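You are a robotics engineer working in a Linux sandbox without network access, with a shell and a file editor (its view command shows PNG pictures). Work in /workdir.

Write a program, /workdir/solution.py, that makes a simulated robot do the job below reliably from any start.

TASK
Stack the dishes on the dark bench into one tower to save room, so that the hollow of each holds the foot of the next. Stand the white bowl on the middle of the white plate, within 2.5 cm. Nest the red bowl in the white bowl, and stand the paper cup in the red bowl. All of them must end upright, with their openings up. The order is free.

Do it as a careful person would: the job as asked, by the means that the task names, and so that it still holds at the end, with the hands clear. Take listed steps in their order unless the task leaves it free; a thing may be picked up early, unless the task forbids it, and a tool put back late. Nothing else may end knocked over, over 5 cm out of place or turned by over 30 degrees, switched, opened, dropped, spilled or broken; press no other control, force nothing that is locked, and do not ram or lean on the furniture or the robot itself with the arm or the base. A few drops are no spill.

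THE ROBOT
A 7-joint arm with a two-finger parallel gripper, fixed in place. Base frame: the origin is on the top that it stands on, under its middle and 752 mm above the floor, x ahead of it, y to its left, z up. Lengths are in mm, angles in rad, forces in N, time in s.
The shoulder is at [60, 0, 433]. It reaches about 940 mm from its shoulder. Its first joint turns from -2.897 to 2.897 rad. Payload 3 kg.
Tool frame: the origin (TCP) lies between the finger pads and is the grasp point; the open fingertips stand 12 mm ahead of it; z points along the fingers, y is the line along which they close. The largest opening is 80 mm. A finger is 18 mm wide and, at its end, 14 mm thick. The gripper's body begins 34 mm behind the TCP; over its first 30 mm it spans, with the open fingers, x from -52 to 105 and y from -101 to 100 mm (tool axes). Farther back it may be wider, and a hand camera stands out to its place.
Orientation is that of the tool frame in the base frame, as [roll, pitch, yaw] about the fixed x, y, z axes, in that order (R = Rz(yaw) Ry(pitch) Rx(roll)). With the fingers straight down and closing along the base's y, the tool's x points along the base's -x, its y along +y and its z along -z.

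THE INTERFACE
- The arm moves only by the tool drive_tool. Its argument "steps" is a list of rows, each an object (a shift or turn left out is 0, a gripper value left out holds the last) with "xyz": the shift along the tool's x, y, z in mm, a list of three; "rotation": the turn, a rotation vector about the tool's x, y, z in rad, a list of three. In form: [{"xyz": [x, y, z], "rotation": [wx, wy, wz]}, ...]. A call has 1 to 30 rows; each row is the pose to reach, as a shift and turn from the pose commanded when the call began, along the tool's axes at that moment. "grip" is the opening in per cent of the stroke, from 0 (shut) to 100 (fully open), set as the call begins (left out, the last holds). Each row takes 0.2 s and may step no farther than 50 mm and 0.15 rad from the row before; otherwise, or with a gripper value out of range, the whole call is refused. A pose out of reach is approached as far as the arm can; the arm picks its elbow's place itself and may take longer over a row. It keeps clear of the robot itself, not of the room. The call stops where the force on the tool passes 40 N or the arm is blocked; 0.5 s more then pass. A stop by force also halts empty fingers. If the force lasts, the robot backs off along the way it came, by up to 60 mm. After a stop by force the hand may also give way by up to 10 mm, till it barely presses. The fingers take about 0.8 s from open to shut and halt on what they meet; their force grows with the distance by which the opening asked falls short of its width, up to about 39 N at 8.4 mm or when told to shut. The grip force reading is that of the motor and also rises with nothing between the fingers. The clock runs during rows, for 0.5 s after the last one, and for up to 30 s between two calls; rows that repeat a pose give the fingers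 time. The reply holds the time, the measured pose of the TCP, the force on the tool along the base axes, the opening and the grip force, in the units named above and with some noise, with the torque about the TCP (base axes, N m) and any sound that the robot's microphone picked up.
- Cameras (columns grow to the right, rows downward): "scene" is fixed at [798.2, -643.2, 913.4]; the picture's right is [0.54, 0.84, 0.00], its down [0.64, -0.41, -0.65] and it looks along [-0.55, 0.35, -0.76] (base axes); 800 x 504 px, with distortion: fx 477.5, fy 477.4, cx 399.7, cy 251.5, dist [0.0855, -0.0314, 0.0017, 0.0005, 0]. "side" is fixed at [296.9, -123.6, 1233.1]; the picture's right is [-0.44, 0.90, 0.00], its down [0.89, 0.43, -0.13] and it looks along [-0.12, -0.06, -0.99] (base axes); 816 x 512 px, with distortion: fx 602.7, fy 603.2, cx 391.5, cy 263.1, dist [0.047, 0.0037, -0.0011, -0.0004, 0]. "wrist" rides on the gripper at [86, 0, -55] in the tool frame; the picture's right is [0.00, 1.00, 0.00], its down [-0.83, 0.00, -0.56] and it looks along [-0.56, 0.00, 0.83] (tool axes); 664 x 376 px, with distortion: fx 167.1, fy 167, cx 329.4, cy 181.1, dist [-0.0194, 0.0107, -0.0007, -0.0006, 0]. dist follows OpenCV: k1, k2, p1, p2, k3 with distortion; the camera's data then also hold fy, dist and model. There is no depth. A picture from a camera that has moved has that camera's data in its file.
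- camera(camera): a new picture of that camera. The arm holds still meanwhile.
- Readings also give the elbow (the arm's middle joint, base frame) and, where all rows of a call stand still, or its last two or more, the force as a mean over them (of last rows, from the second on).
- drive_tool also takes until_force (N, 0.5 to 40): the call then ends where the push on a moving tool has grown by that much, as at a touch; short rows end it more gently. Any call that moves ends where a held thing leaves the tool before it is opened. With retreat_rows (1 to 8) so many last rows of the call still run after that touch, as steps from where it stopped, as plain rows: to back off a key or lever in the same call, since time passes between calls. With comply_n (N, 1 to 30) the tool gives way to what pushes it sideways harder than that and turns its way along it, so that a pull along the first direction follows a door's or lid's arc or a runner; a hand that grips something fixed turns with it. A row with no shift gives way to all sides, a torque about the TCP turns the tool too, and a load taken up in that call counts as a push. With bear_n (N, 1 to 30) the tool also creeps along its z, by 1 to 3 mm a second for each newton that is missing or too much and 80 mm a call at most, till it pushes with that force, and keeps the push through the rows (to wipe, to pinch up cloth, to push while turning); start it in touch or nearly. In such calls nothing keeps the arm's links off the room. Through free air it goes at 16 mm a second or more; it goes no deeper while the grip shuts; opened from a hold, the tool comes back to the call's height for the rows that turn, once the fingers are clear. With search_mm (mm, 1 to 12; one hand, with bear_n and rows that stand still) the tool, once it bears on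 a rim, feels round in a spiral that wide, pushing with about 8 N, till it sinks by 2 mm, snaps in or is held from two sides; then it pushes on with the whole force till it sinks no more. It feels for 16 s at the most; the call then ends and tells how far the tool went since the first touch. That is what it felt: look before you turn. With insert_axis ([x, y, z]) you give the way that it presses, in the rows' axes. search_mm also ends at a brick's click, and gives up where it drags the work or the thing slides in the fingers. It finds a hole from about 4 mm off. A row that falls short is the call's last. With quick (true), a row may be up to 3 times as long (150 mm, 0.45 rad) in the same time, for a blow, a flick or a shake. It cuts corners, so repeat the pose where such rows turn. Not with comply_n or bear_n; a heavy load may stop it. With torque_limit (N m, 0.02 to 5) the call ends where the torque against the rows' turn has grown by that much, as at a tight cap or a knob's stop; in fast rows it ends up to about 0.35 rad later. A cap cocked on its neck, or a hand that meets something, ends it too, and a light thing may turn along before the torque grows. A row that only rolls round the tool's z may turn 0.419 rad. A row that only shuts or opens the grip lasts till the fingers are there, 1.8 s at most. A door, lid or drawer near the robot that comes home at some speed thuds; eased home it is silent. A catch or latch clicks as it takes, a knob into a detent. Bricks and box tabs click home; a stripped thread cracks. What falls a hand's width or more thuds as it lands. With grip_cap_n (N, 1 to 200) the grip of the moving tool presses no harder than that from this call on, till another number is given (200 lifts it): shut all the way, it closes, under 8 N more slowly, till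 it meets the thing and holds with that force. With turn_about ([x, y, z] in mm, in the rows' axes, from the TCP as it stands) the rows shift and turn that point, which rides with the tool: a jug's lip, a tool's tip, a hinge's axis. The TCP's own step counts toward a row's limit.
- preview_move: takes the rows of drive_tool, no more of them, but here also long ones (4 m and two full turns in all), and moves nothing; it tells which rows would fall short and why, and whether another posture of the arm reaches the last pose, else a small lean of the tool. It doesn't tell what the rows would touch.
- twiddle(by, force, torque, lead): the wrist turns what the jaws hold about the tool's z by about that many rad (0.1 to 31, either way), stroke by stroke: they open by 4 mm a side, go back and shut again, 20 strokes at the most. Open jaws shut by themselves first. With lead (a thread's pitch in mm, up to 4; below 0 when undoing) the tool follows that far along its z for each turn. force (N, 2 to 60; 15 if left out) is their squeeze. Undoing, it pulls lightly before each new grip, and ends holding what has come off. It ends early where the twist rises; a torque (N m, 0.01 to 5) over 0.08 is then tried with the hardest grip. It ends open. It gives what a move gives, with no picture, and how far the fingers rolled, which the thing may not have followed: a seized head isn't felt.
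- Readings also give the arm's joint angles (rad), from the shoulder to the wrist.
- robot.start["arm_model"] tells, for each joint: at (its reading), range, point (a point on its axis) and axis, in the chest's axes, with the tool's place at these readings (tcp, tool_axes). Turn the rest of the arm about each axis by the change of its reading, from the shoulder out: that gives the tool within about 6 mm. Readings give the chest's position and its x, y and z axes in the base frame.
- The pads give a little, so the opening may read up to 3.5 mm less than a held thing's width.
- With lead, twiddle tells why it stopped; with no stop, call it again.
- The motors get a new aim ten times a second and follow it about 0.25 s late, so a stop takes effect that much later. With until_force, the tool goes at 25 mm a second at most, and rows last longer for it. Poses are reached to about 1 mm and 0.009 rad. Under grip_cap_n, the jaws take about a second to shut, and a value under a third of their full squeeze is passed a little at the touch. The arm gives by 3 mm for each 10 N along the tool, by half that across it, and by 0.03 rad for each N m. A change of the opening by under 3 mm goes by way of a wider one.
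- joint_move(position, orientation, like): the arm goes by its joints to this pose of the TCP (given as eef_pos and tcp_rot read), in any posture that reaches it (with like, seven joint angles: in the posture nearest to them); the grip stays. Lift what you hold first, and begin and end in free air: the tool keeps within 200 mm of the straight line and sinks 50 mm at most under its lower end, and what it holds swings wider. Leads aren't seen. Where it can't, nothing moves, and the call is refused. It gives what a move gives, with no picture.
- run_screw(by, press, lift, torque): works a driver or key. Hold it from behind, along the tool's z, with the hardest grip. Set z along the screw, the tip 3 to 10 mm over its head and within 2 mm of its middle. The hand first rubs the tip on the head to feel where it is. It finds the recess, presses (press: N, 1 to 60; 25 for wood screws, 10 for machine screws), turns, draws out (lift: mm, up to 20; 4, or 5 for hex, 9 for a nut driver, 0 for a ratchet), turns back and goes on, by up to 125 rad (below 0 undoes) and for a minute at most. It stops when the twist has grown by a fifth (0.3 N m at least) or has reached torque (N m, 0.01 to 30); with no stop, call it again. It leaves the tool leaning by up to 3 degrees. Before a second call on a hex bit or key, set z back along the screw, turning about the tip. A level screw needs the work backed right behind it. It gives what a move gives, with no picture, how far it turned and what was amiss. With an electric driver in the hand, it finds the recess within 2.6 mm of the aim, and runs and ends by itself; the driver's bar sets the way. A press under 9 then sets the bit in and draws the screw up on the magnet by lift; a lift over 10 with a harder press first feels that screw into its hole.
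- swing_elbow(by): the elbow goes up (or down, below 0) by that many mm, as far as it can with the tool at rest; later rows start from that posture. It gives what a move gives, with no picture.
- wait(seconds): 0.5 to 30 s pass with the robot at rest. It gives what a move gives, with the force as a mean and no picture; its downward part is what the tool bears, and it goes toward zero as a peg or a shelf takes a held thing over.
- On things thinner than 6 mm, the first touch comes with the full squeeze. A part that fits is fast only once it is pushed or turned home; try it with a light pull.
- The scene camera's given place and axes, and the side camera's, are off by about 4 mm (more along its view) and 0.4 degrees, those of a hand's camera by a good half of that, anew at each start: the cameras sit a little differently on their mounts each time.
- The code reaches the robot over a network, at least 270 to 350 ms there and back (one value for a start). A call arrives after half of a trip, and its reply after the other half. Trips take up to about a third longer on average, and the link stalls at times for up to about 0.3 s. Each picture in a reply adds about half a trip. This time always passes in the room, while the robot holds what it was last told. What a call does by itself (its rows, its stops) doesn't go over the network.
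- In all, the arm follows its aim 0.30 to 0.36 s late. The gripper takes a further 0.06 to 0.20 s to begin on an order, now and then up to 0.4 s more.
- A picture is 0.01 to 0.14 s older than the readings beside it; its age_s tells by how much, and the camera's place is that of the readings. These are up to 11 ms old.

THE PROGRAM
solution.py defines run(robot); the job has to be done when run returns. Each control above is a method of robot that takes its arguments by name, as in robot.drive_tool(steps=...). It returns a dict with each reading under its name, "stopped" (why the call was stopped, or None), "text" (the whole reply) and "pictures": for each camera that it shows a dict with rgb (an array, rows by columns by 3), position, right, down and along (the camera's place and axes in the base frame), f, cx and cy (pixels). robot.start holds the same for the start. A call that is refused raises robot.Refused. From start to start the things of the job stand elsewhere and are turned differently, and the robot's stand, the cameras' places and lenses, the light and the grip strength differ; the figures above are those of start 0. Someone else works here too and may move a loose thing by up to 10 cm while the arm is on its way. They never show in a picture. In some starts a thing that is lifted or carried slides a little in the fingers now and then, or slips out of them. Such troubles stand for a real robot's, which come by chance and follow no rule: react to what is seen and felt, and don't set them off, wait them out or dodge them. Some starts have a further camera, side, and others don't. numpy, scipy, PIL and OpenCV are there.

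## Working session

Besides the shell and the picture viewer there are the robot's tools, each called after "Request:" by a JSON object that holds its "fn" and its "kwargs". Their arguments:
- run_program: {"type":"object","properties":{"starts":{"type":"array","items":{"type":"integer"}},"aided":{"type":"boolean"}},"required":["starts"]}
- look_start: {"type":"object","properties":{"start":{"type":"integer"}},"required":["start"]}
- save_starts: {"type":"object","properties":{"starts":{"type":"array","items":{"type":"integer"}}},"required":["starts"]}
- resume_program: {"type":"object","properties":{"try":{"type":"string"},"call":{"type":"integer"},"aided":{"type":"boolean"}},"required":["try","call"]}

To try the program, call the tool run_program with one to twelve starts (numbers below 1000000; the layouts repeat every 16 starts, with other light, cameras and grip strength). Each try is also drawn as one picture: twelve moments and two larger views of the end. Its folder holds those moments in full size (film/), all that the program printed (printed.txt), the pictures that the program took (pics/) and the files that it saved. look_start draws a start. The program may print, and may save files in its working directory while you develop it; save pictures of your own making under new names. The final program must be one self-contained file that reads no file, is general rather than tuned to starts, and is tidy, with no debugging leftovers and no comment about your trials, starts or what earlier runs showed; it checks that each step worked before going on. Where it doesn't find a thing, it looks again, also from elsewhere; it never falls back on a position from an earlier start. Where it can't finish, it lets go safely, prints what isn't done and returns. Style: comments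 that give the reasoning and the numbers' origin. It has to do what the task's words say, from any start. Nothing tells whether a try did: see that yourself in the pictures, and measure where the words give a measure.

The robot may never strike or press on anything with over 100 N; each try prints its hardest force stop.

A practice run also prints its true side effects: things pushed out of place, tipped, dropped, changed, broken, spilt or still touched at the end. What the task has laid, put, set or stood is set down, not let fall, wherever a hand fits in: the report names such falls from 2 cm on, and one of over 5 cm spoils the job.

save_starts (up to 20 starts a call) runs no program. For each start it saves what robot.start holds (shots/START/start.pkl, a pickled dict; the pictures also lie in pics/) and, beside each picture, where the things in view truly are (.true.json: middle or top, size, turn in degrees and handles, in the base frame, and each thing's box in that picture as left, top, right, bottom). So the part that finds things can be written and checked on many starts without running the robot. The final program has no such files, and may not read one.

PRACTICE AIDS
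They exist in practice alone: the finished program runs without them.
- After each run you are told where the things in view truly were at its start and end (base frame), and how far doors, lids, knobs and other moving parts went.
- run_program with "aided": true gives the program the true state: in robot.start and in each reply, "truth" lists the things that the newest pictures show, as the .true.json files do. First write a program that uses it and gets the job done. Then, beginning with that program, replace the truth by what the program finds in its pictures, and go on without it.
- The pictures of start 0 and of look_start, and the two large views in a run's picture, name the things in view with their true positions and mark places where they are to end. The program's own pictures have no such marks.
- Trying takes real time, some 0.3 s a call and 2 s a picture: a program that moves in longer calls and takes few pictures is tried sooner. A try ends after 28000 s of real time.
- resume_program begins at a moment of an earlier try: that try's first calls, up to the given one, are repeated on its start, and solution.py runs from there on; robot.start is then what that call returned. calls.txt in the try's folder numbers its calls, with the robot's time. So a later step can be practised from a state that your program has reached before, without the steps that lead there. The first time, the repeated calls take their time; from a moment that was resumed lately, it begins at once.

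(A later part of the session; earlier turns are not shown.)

View /workdir/dev/s.png

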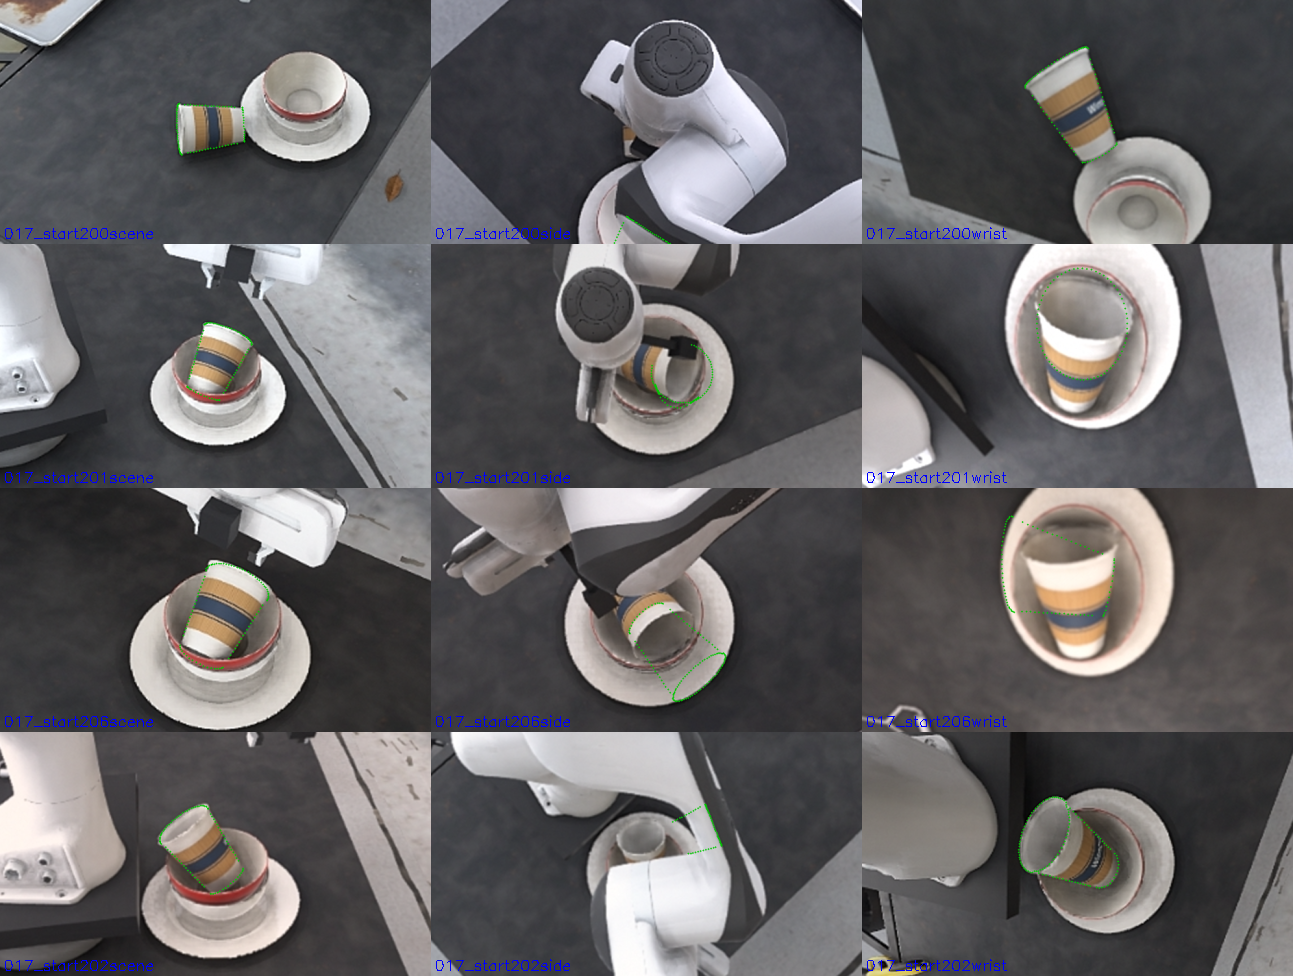

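```bash
cd /workdir && ls dev && wc -l dev/p_*.py && cat dev/mk.sh && cat dev/p_head.py
```

```text
a_glob.py
aided.py
common.py
data.py
final.py
glob.pkl
lib.py
logsheet.py
ls.py
m_scene_0.png
m_scene_1.png
m_scene_2.png
m_scene_3.png
m_side_0.png
m_side_1.png
m_side_2.png
m_side_3.png
m_side_all.png
m_wrist_0.png
m_wrist_1.png
m_wrist_2.png
m_wrist_3.png
m_wrist_all.png
mk.sh
mont.py
moved.py
old_job.py
old_vis.py
p_dev.py
p_head.py
p_job.py
p_kin.py
p_vis.py
s.png
sheet.py
summ.py
summ.sh
t1.py
t2.py
t3.py
t4.py
t5.pkl
t5.py
t6.py
t_col.py
t_dev.py
t_glob.py
t_map.py
t_p10.py
t_p11.py
t_plan.py
t_prof.py
vis0.py
x_318.py
x_drop.py
x_hold.py
x_hold2.py
x_hold3.py
x_pinch.py
zoom.png
   47 dev/p_dev.py
  135 dev/p_head.py
  478 dev/p_job.py
  169 dev/p_kin.py
  288 dev/p_vis.py
 1117 total
cd /workdir/dev
cat p_head.py p_vis.py p_kin.py p_job.py > final.py
if [ "$1" = final ]; then cp final.py ../solution.py; else cat final.py p_dev.py $1 > ../solution.py; fi
python -m py_compile ../solution.py && wc -l ../solution.py
"""Stack a white bowl, a red bowl and a paper cup on a plate.

Each dish is a known surface of revolution. Its pose is found by fitting its outline to the
edges in a picture: roughly in the fixed cameras, exactly in the wrist camera. All dishes are
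wider than the jaws open, so each is pinched at its rim, one finger inside and one outside.
Lengths are in mm, angles in rad, forces in N, and poses in the base frame.
"""
from contextlib import suppress
from dataclasses import dataclass, field, replace
from itertools import product

import cv2
import numpy as np
from scipy.spatial.transform import Rotation

UP = np.array([0.0, 0.0, 1.0])


def unit(v):
    return v / (np.linalg.norm(v, axis=-1, keepdims=True) + 1e-9)


def dot(a, b):
    return np.einsum("...i,...i->...", a, b)


def turn(rotvec):
    return Rotation.from_rotvec(rotvec).as_matrix()


def rotvec(matrix):
    return Rotation.from_matrix(matrix).as_rotvec()


def apart(a, b):
    """Distance as seen from above."""
    return np.linalg.norm(a[..., :2] - b[..., :2], axis=-1)


# ---------------------------------------------------------------------------- the dishes

@dataclass(frozen=True)
class Shape:
    wall: tuple          # (radius, height) points of the outer wall, from the foot to the rim
    lip: float           # half the thickness of the rounded rim
    ring: tuple = None   # (radius, height) of the dark crease round the inner floor
    tinted: tuple = None  # the heights between which the outer wall is red or brown

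    @property
    def radius(self):
        return self.wall[-1][0]

    @property
    def height(self):
        return self.wall[-1][1]

    def radius_at(self, height):
        radii, heights = np.transpose(self.wall)
        return np.interp(height, heights, radii, left=-1.0)


PLATE, WHITE, RED, CUP = "plate", "white bowl", "red bowl", "paper cup"
TOWER = (PLATE, WHITE, RED, CUP)
BOWL_WALL = ((32, 0), (33, 5), (44, 12), (56, 24), (65.5, 38), (71.5, 53), (75, 68))
SHAPES = {
    PLATE: Shape(((70, 0), (120, 26)), 2.0),
    WHITE: Shape(BOWL_WALL, 2.0, ring=(31, 11)),
    RED: Shape(BOWL_WALL, 2.0, ring=(31, 11), tinted=(0, 68)),
    CUP: Shape(((30.5, 0), (43.5, 109), (45, 112)), 1.5, tinted=(20, 90)),
}


@dataclass(frozen=True)
class Dish:
    name: str
    foot: np.ndarray                                     # the middle of its underside
    axis: np.ndarray = field(default_factory=UP.copy)    # from the foot to the opening
    match: float = 0.0                                   # 0..1, how well a picture bore it out

    @property
    def shape(self):
        return SHAPES[self.name]

    @property
    def middle(self):
        return self.foot + self.axis * self.shape.height / 2

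    @property
    def rim(self):
        return self.foot + self.axis * self.shape.height

    @property
    def tilt(self):
        return np.arccos(np.clip(self.axis[2], -1, 1))

    def moved(self, shift, spin=np.eye(3)):
        """The dish turned about its middle, then shifted."""
        axis = spin @ self.axis
        return replace(self, foot=self.middle + shift - axis * self.shape.height / 2, axis=axis)

    def steadied(self):
        """The dish taken as upright, if its tilt is within the error of measuring (3 degrees)."""
        return self if self.tilt > 0.055 else replace(self, foot=self.rim - self.shape.height * UP, axis=UP)

    def outline(self, eye, count):
        return [part[0] for part in outlines(self.shape, self.foot[None], self.axis[None], eye, count)]

    def surface(self, heights, inset=0.0):
        """Points round the wall at these heights, and the level outward direction at each."""
        across = unit(np.cross(self.axis, [0.6, 0.8, 0.01]))
        out = turn(np.outer(np.arange(24) * np.pi / 12, self.axis)) @ across
        heights = np.asarray(heights, float)[:, None, None]
        points = self.foot + heights * self.axis + (self.shape.radius_at(heights) - inset) * out
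        return points, np.broadcast_to(out, points.shape)

    def off_rim(self, points, eye):
        """By how far the lines of sight through these points miss this dish's rim."""
        ray = unit(points - eye)
        crossing = eye - self.rim + ray * ((self.rim - eye) @ self.axis / (ray @ self.axis + 1e-9))[..., None]
        foreshortening = np.linalg.norm(np.cross(unit(crossing), ray), axis=-1)
        return abs(np.linalg.norm(crossing, axis=-1) - self.shape.radius) * foreshortening

    def hides(self, points, eye, margin=0.0):
        """Which lines of sight cross this dish's wall, made wider and higher by the margin."""
        shape = self.shape
        ray = unit(eye - points)
        bound = np.hypot(shape.radius, shape.height / 2) + margin
        along = np.maximum(dot(self.middle - points, ray)[..., None] + np.linspace(-bound, bound, 28), 0)
        local = (points - self.foot)[..., None, :] + along[..., None] * ray[..., None, :]
        height = local @ self.axis
        radius = np.sqrt(np.maximum(dot(local, local) - height ** 2, 0))
        inside = radius < shape.radius_at(height) + margin
        below_rim = (height[..., 1:] + height[..., :-1]) / 2 < shape.height + margin
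        return ((inside[..., 1:] != inside[..., :-1]) & below_rim).any(-1)
```

```bash
cd /workdir && cat dev/p_vis.py
```

```text
# ---------------------------------------------------------------------------- seeing

RIM, NEAR_RIM, WALL, TINTED_WALL, CREASE = range(5)   # the kinds of point on an outline


def outlines(shape, feet, axes, eye, count):
    """The lines that a dish shows to an eye, for many poses at once.

    Returns points, their outward normals (square to the line of sight), their kinds, and
    whether the dish itself leaves them in view; all are indexed by pose and point.
    """
    feet, axes = feet[:, None], axes[:, None]
    eye_height = dot(eye - feet, axes)[..., None]
    toward = eye - feet - eye_height * axes
    eye_radius = np.linalg.norm(toward, axis=-1, keepdims=True) + 1e-6
    toward = toward / eye_radius
    sideways = np.cross(axes, toward)

    def grazing(height):
        # A line of sight touches the wall at the angle round the axis that has this cosine;
        # at smaller angles the outside of the wall faces the eye.
        low, high = np.maximum(height - 4, 0), np.minimum(height + 4, shape.height)
        slope = (shape.radius_at(high) - shape.radius_at(low)) / (high - low)
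        return (shape.radius_at(height) + slope * (eye_height - height)) / eye_radius, slope

    def circle(radius, height, number):
        angle = (np.arange(number)[:, None] + 0.5) * 2 * np.pi / number
        out = np.cos(angle) * toward + np.sin(angle) * sideways
        points = feet + height * axes + radius * out
        normals = unit(np.cross(np.cos(angle) * sideways - np.sin(angle) * toward, eye - points))
        return points, normals * np.sign(eye_height - height), (np.cos(angle) > grazing(height)[0])[..., 0]

    points, normals, facing = circle(shape.radius - shape.lip, shape.height - shape.lip, count)
    from_above = eye_height[..., 0] > shape.height
    near = facing & from_above
    parts = [(points + normals * shape.lip * ~near[..., None], normals,
              np.where(near, NEAR_RIM, RIM), facing | from_above)]
    if shape.height < shape.radius / 2:   # of a flat dish only the rim shows
        return parts[0]

    heights = np.linspace(0.12, 0.9, count // 4)[:, None] * shape.height
    cosine, slope = grazing(heights)
    sine = np.sqrt(np.maximum(1 - cosine ** 2, 0))
    low, high = shape.tinted or (0, 0)
    kinds = np.where((low < heights) & (heights < high), TINTED_WALL, WALL).T.repeat(len(feet), 0)
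    for side in (-1, 1):
        out = cosine * toward + side * sine * sideways
        parts.append((feet + heights * axes + shape.radius_at(heights) * out, unit(out - slope * axes),
                      kinds, sine[..., 0] > 0))

    if shape.ring:   # a bowl: its crease shows through the opening, its foot hides under it
        points, normals, facing = circle(*shape.ring, count // 2)
        share = (shape.height - shape.ring[1]) / np.maximum(eye_height - shape.ring[1], 1e-6)
        crossing = points + share * (eye - points) - feet - shape.height * axes
        parts.append((points, normals, np.full(facing.shape, CREASE),
                      dot(crossing, crossing) < (shape.radius - 4 * shape.lip) ** 2))
    else:
        points, normals, facing = circle(shape.wall[0][0], 0.0, count // 2)
        parts.append((points, -normals * np.where(eye_height > 0, -1, 1), np.full(facing.shape, WALL),
                      facing == (eye_height[..., 0] > 0)))
    return tuple(np.concatenate(part, axis=1) for part in zip(*parts))


class View:
    """One picture with its camera, and what is known to stand in its way."""

    def __init__(self, picture, balls, on_hand):
        self.picture, self.balls, self.on_hand = picture, balls, on_hand
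        self.eye = np.asarray(picture["position"], float)
        self.axes = np.array([picture[key] for key in ("right", "down", "along")], float)
        # In logarithms a difference is a contrast, whatever the light; 15 tames the dark grain.
        self.log = np.log(cv2.GaussianBlur(picture["rgb"].astype(np.float32), (0, 0), 0.7) + 15)
        # The robot and the dishes are the brightest things, so they tell what white looks like.
        grey = self.log.mean(-1)
        self.white = np.median(self.log[grey >= np.percentile(grey, 90)], axis=0)

    def project(self, points):
        """Pixel columns and rows of points, and whether they lie in the picture."""
        camera = self.picture
        x, y, z = np.moveaxis(((points - self.eye) @ self.axes.T).astype(np.float32), -1, 0)
        x, y = x / np.maximum(z, 1), y / np.maximum(z, 1)
        rows, columns = camera["rgb"].shape[:2]
        # Far outside the corners the lens formula folds back into the picture.
        seen = (z > 1) & (x * x + y * y < 0.33 * (rows ** 2 + columns ** 2) / camera["f"] ** 2)
        if self.on_hand:   # the gripper's body fills the picture from 40 degrees down
            seen &= y < 0.84
        x, y = x * seen, y * seen
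        k1, k2, p1, p2, k3 = map(float, camera.get("dist", np.zeros(5)))
        r2 = x * x + y * y
        gain = 1 + r2 * (k1 + r2 * (k2 + r2 * k3))
        u = camera["cx"] + camera["f"] * (x * gain + 2 * p1 * x * y + p2 * (r2 + 2 * x * x))
        v = camera["cy"] + camera.get("fy", camera["f"]) * (y * gain + p1 * (r2 + 2 * y * y) + 2 * p2 * x * y)
        seen &= (u > 1) & (u < columns - 2) & (v > 1) & (v < rows - 2)
        return u.astype(np.float32), v.astype(np.float32), seen

    def colours(self, points):
        """Log colours, relative to white, at a table of points, and which are in the picture."""
        u, v, seen = self.project(points)
        return cv2.remap(self.log, u, v, cv2.INTER_LINEAR) - self.white, seen

    def clear(self, points, others):
        """Which points neither the robot nor another dish hides."""
        centres, radii = self.balls[:, :3] - self.eye, self.balls[:, 3]
        distance = np.linalg.norm(points - self.eye, axis=-1, keepdims=True)
        along = unit(points - self.eye) @ centres.T
        hidden = ((dot(centres, centres) - along ** 2 < radii ** 2) & (0 < along) & (along < distance)).any(-1)
        for other in others:
            hidden |= other.hides(points, self.eye, margin=2.5)
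        return ~hidden

    def taken(self, points, others):
        """Which points are seen against another dish's rim: that edge proves nothing more."""
        taken = np.zeros(points.shape[:-1], bool)
        for other in others:
            taken |= other.off_rim(points, self.eye) < 2 + 2.5 * self.grain(other.rim)
        return taken

    def grain(self, points):
        """The length that one pixel covers at these points, but not under 0.5 mm."""
        return np.maximum((points - self.eye) @ self.axes[2] / self.picture["f"], 0.5)


def redness(colour):
    """Log ratio of red to blue: about 0 for white, over 0.5 for the red glaze and brown sleeve."""
    return colour[..., 0] - colour[..., 2]


def whiteness(colour):
    """1 for a white surface, even in shade; 0 for the dark bench and for strong colours."""
    return np.clip((colour.mean(-1) + 1.25) / 0.4, 0, 1) * np.clip((0.55 - abs(redness(colour))) / 0.2, 0, 1)


def rough_match(view, name, feet, axes, slack):
    """0..1 for each pose: does the picture show that outline, give or take the slack?"""
    scores = []
    for first in range(0, len(feet), 4000):
        chunk = slice(first, first + 4000)
        points, normals, kinds, shown = outlines(SHAPES[name], feet[chunk], axes[chunk], view.eye, 24)
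        inner, inner_seen = view.colours(points - slack * normals)
        outer, outer_seen = view.colours(points + slack * normals)
        contrast = np.abs(inner - outer).max(-1)
        step = contrast / (contrast + 0.2) * np.where(inner[..., 0] > outer[..., 0], 1.0, 0.6)
        tint = np.clip((redness(inner) - redness(outer)) / 0.4, 0, 1)
        value = np.where(kinds == TINTED_WALL, np.maximum(tint, 0.4 * step), step * whiteness(inner))
        value = np.where(kinds == CREASE, 0.5 * whiteness(inner) * whiteness(outer), value)
        weight = shown * np.where((kinds == NEAR_RIM) & (name != RED), 0.3, 1.0)
        seen = inner_seen & outer_seen
        # What lies outside the picture counts half against a pose.
        scores.append((value * weight * seen).sum(1) / (weight * (0.5 + 0.5 * seen)).sum(1))
    return np.concatenate(scores)


def find_edges(view, dish, others, reach):
    """Look along the normal of each visible outline point for the line that belongs to it.

    Returns the points, normals and kinds, how far out each line lies, how plain it is (0..1),
    and the share of the outline that is in view.
    """
    points, normals, kinds, shown = dish.outline(view.eye, 72)
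    keep = shown & view.project(points)[2] & view.clear(points, others) & ~view.taken(points, others)
    if keep.sum() < 12:
        return None
    points, normals, kinds = points[keep], normals[keep], kinds[keep]
    grain = view.grain(points)[:, None]
    reach = np.maximum(reach, 2.5 * grain)
    steps = int(np.ceil((reach / grain).max() * 2)) + 5
    offsets = np.arange(-steps, steps + 1) * grain / 2
    samples = points[:, None] + offsets[..., None] * normals[:, None]
    colour, seen = view.colours(samples)
    grey = colour.mean(-1)
    edge = np.abs(colour[:, 7:-3] - colour[:, 3:-7]).max(-1)
    crease = 3 * (np.minimum(grey[:, 10:], grey[:, :-10]) - grey[:, 5:-5])
    offsets = offsets[:, 5:-5]
    response = np.where(kinds[:, None] == CREASE, crease, edge) * (seen[:, 10:] & seen[:, :-10])
    response = np.maximum(response, 0) * (abs(offsets) <= reach) * ~view.taken(samples[:, 5:-5], others)
    best = (response * np.exp(-(offsets / reach) ** 2)).argmax(1)[:, None]
    strength = np.take_along_axis(response, best, 1)[:, 0]
    return (points, normals, kinds, np.take_along_axis(offsets, best, 1)[:, 0],
            strength ** 2 / (strength ** 2 + 0.07 ** 2), keep.sum() / shown.sum())


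def fit(view, dish, others, free, reach=8.0):
    """Pull a dish's outline onto the picture's edges. Unless free, it only slides level."""
    unknowns = 6 if free else 2
    for reach in reach * np.array([1, 0.7, 0.5, 0.35, 0.25]):
        edges = find_edges(view, dish, others, reach)
        if edges is None:
            return replace(dish, match=0.0)
        points, normals, kinds, offsets, plain, _ = edges
        # Inner lines are soft, so they are trusted less than the outline proper.
        sigma = np.hypot(0.6 * view.grain(points), np.where((kinds == NEAR_RIM) | (kinds == CREASE), 1.5, 0.7))
        # A turn is counted as the shift it causes 50 mm out, so that all unknowns are lengths.
        slopes = np.hstack([normals, np.cross(points - dish.middle, normals) / 50])[:, :unknowns]
        change = np.zeros(6)
        for _ in range(4):
            miss = offsets - slopes @ change[:unknowns]
            weight = plain / (sigma ** 2 + (miss * sigma / np.maximum(sigma, reach / 4)) ** 2)
            change[:unknowns] = np.linalg.solve(slopes.T * weight @ slopes + 0.1 * np.eye(unknowns),
                                                slopes.T * weight @ offsets)
        dish = dish.moved(change[:3], turn(change[3:] / 50))
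    return replace(dish, match=outline_match(view, dish, others) * colour_match(view, dish, others))


def outline_match(view, dish, others):
    """The share of the visible outline that lies on an edge."""
    edges = find_edges(view, dish, others, 6.0)
    if edges is None:
        return 0.0
    points, _, kinds, offsets, plain, in_view = edges
    soft = (kinds == NEAR_RIM) | (kinds == CREASE)
    tolerance = np.hypot(view.grain(points), np.where(soft, 2.5, 1.5))
    on_edge = plain * np.exp(-(offsets / tolerance) ** 4)
    return np.average(on_edge, weights=np.where(soft, 0.4, 1.0)) * min(1.0, in_view / 0.4)


def colour_match(view, dish, others):
    """1 if the dish is white inside, and tinted just where it should be."""
    shape = dish.shape
    inner, _ = dish.surface(np.linspace(0.5, 0.9, 4) * shape.height, inset=6.0)
    colour, seen = view.colours(inner)
    seen &= view.clear(inner, others) & ~dish.hides(inner, view.eye)
    white, neutral = 1.0, 0.0
    if seen.sum() >= 8:
        white, neutral = min(1.0, 0.1 + whiteness(colour[seen]).mean() / 0.8), np.median(redness(colour[seen]))

    right_tint = 0.9   # where the tint can't be seen
    if dish.name == PLATE:
        right_tint = 1.0
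    elif dish.name == CUP:
        outer, out = dish.surface(np.linspace(*shape.tinted, 12)[1:-1])
        colour, seen = view.colours(outer)
        seen &= view.clear(outer, others) & (dot(out, unit(view.eye - outer)) > 0.2)
        if seen.sum() >= 8:
            right_tint = np.interp(np.percentile(redness(colour[seen]), 80) - neutral, [0.05, 0.15], [0.5, 1])
    else:
        # From above, a thin red line on the rim is all that tells the two bowls apart.
        points, normals, kinds, shown = dish.outline(view.eye, 48)
        rim = shown & (kinds <= NEAR_RIM) & view.project(points)[2] & view.clear(points, others)
        if rim.sum() >= 8:
            across = np.linspace(-2, 2, 9) * np.maximum(view.grain(points[rim]), 1)[:, None]
            colour, _ = view.colours(points[rim, None] + across[..., None] * normals[rim, None])
            red_over_green = np.percentile((colour[..., 0] - colour[..., 1]).max(1), 75)
            right_tint = np.interp(red_over_green, [0.08, 0.16], [0.3, 1] if dish.name == RED else [1, 0.3])
    return white * right_tint


def guesses(view, name, feet, axes, slack, count=5):
    """Of many poses, the few most promising ones that differ from each other."""
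    axes = np.broadcast_to(axes, feet.shape)
    rims = feet + axes * SHAPES[name].height
    in_picture = view.project(rims)[2]
    feet, axes, rims = feet[in_picture], axes[in_picture], rims[in_picture]
    if not len(feet):
        return []
    scores = rough_match(view, name, feet, axes, slack)
    found = []
    while len(found) < count and scores.max() > 0.1:
        best = scores.argmax()
        found.append(Dish(name, feet[best], axes[best]))
        alike = np.linalg.norm(feet - feet[best], axis=1) + np.linalg.norm(rims - rims[best], axis=1) < 5 * slack
        scores[alike] = 0
    return found


def best_of(dishes):
    return max(filter(None, dishes), key=lambda dish: dish.match, default=None)


def level_grid(centre, span, step):
    """Points at the centre's height, within the span of it."""
    ticks = np.arange(-span, span + 1, step)
    grid = np.stack(np.meshgrid(ticks, ticks, [0.0]), -1).reshape(-1, 3)
    return centre + grid[np.linalg.norm(grid, axis=1) <= span]


def fallen_poses(view, dish, span, leans):
    """Feet and axes of a dish that came down within the span, on the bench or in the bowls."""
    shape, poses = dish.shape, []
    grid = level_grid(dish.foot * [1, 1, 0], span, 7)
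    for lean, floor in product(leans, (3, 35)):
        for heading in np.arange(0, 2 * np.pi, 0.25 / max(np.sin(lean), 0.01)):
            axis = turn([lean * np.cos(heading), lean * np.sin(heading), 0]) @ UP
            feet = grid + (floor + shape.wall[0][0] * np.sin(lean)) * UP
            # These are many, so those are left out whose opening would lie on the dark bench.
            bright = view.colours((feet + shape.height * axis)[None])[0][0].max(-1) > -0.85
            poses.append(np.hstack(np.broadcast_arrays(feet[bright], axis)))
    return np.hsplit(np.vstack(poses), 2)
```

```bash
cd /workdir && cat dev/p_kin.py
```

```text
# ---------------------------------------------------------------------------- the arm

COLUMN = np.array([60.0, 0.0, 0.0])   # under the shoulder: the first joint turns about this point


def bearing(points):
    return np.arctan2(points[..., 1] - COLUMN[1], points[..., 0] - COLUMN[0])


def downward(headings):
    """Tool axes with the fingers straight down and the camera looking along each heading."""
    return turn(np.multiply.outer(headings, UP)) @ np.diag([-1.0, 1.0, -1.0])


def righting(direction):
    """The shortest turn that brings a direction to point up."""
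    return turn(unit(np.cross(direction, UP)) * np.arccos(np.clip(direction[..., 2:], -1, 1)))


def swing_and_lean(place, axes):
    """A tool's orientation as its heading beyond the arm's bearing, and a lean after that.

    The last joint stands at about minus the swing, so the swing is wrapped round the middle
    of that joint's range (-0.8), and two swings are joined by a turn that the wrist can make.
    """
    level = righting(-axes[..., 2]) @ axes
    swing = np.arctan2(-level[..., 1, 0], -level[..., 0, 0]) - bearing(place)
    return (swing - 0.8 + np.pi) % (2 * np.pi) + 0.8 - np.pi, rotvec(np.swapaxes(level, -1, -2) @ axes)


class Kinematics:
    """The arm model that the robot supplies, for many postures at once."""

    def __init__(self, start):
        model, chest = start["arm_model"], np.array(start["chest position"])
        self.at, self.range = np.array(model["at"]), np.array(model["range"])
        self.points, self.axes = model["point"] + chest, unit(np.array(model["axis"]))
        self.tcp, self.tool = model["tcp"] + chest, turn(rotvec(np.transpose(model["tool_axes"])))
        self.range[3, 0] = 0.47   # at this angle the elbow is straight

    def forward(self, joints):
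        """The tool's place and axes, and each joint's point and axis."""
        spin, shift = np.tile(np.eye(3), (len(joints), 1, 1)), np.zeros((len(joints), 3))
        points, axes = [], []
        for j in range(7):
            points.append(spin @ self.points[j] + shift)
            axes.append(spin @ self.axes[j])
            step = turn(axes[-1] * (joints[:, [j]] - self.at[j]))
            spin, shift = step @ spin, dot(step, (shift - points[-1])[:, None]) + points[-1]
        return spin @ self.tcp + shift, spin @ self.tool, np.stack(points, 1), np.stack(axes, 1)

    def solve(self, places, axes):
        """Elbow-up postures for tool poses, and their strain: 0 if reached well within all limits."""
        joints = np.tile([0, 0.5, 0, 2.0, 0, 0.6, 0], (len(places), 1))
        joints[:, 0], joints[:, 6] = bearing(places), -swing_and_lean(places, axes)[0]
        for _ in range(25):   # damped least squares, with 300 mm weighed as one radian
            place, tool, points, hinges = self.forward(joints)
            miss = np.hstack([(places - place) / 300, rotvec(axes @ np.swapaxes(tool, 1, 2))])
            slopes = np.concatenate([np.cross(hinges, place[:, None] - points) / 300, hinges], 2)
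            slopes[:, 2] = 0   # the third joint stays put, which keeps the elbow up
            change = (slopes @ np.linalg.solve(np.swapaxes(slopes, 1, 2) @ slopes + 1e-3 * np.eye(6), miss[..., None]))[..., 0]
            joints += change / np.maximum(1, abs(change).max(1, keepdims=True) / 0.4)
            joints[:, 3] = np.maximum(joints[:, 3], 0.5)
        spare = np.minimum(joints - self.range[:, 0], self.range[:, 1] - joints)
        strain = 3 * np.maximum(1 - spare / 0.4, 0) ** 2 + 100 * np.maximum(0.04 - spare, 0)
        return joints, strain.sum(1) + 300 * np.linalg.norm(miss, axis=1)

    def balls(self, joints, place, axes, opening, from_hand):
        """Rows of (x, y, z, radius) that roughly fill the robot, to tell what it hides."""
        hand = [(0, side * (opening / 2 + y), z, radius) for side in (-1, 1)
                for y, z, radius in ((6, 4, 12), (9, -8, 13), (17, -20, 14), (24, -32, 16))]
        if not from_hand:
            hand += [(0, y, -65, 40) for y in (-70, -25, 25, 70)] + [(85, 0, -55, 25)]
        balls = np.array(hand, float)
        balls[:, :3] = place + balls[:, :3] @ axes.T
        if from_hand:
            return balls
        points = self.forward(joints[None])[2][0]
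        chain = [points[0] * [1, 1, 0.3], points[0], points[2], points[3], points[4], points[6] - 107 * axes[:, 2], points[6]]
        links = np.vstack([np.linspace(a, b, 8) for a, b in zip(chain, chain[1:])])
        return np.vstack([balls, np.column_stack([links, np.full(len(links), 58.0)])])


def route(start, end, keep_out):
    """Points along the straight way, bent outward where it would come near the robot's column."""
    share = np.linspace(0, 1, 500)[:, None]
    path = start + share * (end - start)
    (from_angle, to_angle), (from_radius, to_radius) = bearing(np.array([start, end])), apart(np.array([start, end]), COLUMN)
    angles, radii = bearing(path), apart(path, COLUMN)
    if abs(to_angle - from_angle) > 2.6:   # the straight way leads through or behind the column
        angles = from_angle + share[:, 0] * (to_angle - from_angle)
        radii = np.maximum(from_radius - 300 * abs(angles - from_angle), to_radius - 300 * abs(angles - to_angle))
    # An end that lies inside the keep-out circle is left on a spiral.
    spiral = np.minimum(from_radius + 400 * abs(angles - from_angle), to_radius + 400 * abs(angles - to_angle))
    radii = np.maximum(radii, np.minimum(keep_out, spiral))
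    path[:, :2] = COLUMN[:2] + radii[:, None] * np.column_stack([np.cos(angles), np.sin(angles)])
    return path


class Arm:
    """The robot's controls and readings, in the base frame."""

    def __init__(self, robot):
        self.robot = robot
        self.kinematics = Kinematics(robot.start)
        self.cameras = sorted(robot.start["pictures"])
        self.eye_error = np.zeros(3)   # by how much the wrist camera's given place is off
        self.cramped = False           # whether a move has fallen short in the present posture
        self.note(robot.start)

    def note(self, reply):
        self.place, self.joints = np.array(reply["eef_pos"], float), np.array(reply["joint angles"])
        self.axes = Rotation.from_euler("xyz", reply["tcp_rot"]).as_matrix()
        self.opening, self.stopped = reply["width"], reply["stopped"]

    def view(self, camera):
        picture, on_hand = self.robot.camera(camera=camera)["pictures"][camera], camera == "wrist"
        picture = {**picture, "position": picture["position"] - self.eye_error * on_hand}
        return View(picture, self.kinematics.balls(self.joints, self.place, self.axes, self.opening, on_hand), on_hand)

    def follow(self, places, axes, **options):
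        """Drive through these poses, one a row, until something stops the arm."""
        for first in range(0, len(places), 30):
            call = slice(first, first + 30)
            rows = [{"xyz": ((place - self.place) @ self.axes).tolist(), "rotation": rotvec(self.axes.T @ tool).tolist()}
                    for place, tool in zip(places[call], axes[call])]
            self.note(self.robot.drive_tool(steps=rows, **options))
            if not self.stopped and np.linalg.norm(self.place - places[call][-1]) > 20:
                self.stopped, self.cramped = "out of reach", True
            if self.stopped:
                break

    def line(self, place, axes=None, step=30.0, **options):
        spin = np.zeros(3) if axes is None else rotvec(self.axes.T @ axes)
        count = np.ceil(max(1, np.linalg.norm(place - self.place) / step, np.linalg.norm(spin) / 0.1))
        share = np.arange(1, count + 1)[:, None] / count
        self.follow(self.place + share * (place - self.place), self.axes @ turn(share * spin), **options)

    def grip(self, percent):
        self.line(self.place, grip=percent)

    def turning(self, path, axes):
        """Tool axes along a path, from the present to the given ones, the way the wrist can go."""
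        swing, lean = swing_and_lean(path[[0, -1]], np.array([self.axes, axes]))
        share = np.linspace(0, 1, len(path))
        return downward(bearing(path) + swing[0] + share * (swing[1] - swing[0])) @ turn(lean[0] + np.outer(share, lean[1] - lean[0]))

    def sweep(self, places, tools, end, step, **options):
        """Go straight to a dense row of poses, through them, and straight on to an end."""
        places = np.vstack([np.linspace(self.place, places[0], 100), places, np.linspace(places[-1], end, 100)])
        tools = np.pad(tools, ((100, 100), (0, 0), (0, 0)), mode="edge")
        # Rows of at most one step and 0.1 rad, shorter at both ends so that nothing is jerked.
        rows = np.maximum(np.linalg.norm(np.diff(places, axis=0), axis=1) / step,
                          np.linalg.norm(rotvec(np.swapaxes(tools[:-1], 1, 2) @ tools[1:]), axis=1) / 0.1)
        rows = np.cumsum(np.r_[0, rows])
        count = np.arange(int(rows[-1]) + 3) + 1
        progress = np.cumsum(np.minimum(np.minimum(count, count[::-1]), 3))
        chosen = np.interp(progress / progress[-1] * rows[-1], rows, np.arange(len(rows))).round().astype(int)
        self.follow(places[chosen], tools[chosen], **options)

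    def repose(self, place, axes):
        """Go by the joints to the elbow-up posture for a pose."""
        like = self.kinematics.solve(place[None], axes[None])[0][0]
        with suppress(self.robot.Refused):   # the present posture then has to do
            self.note(self.robot.joint_move(position=place.tolist(), like=like.tolist(),
                                            orientation=Rotation.from_matrix(axes).as_euler("xyz").tolist()))
            self.cramped = False
```

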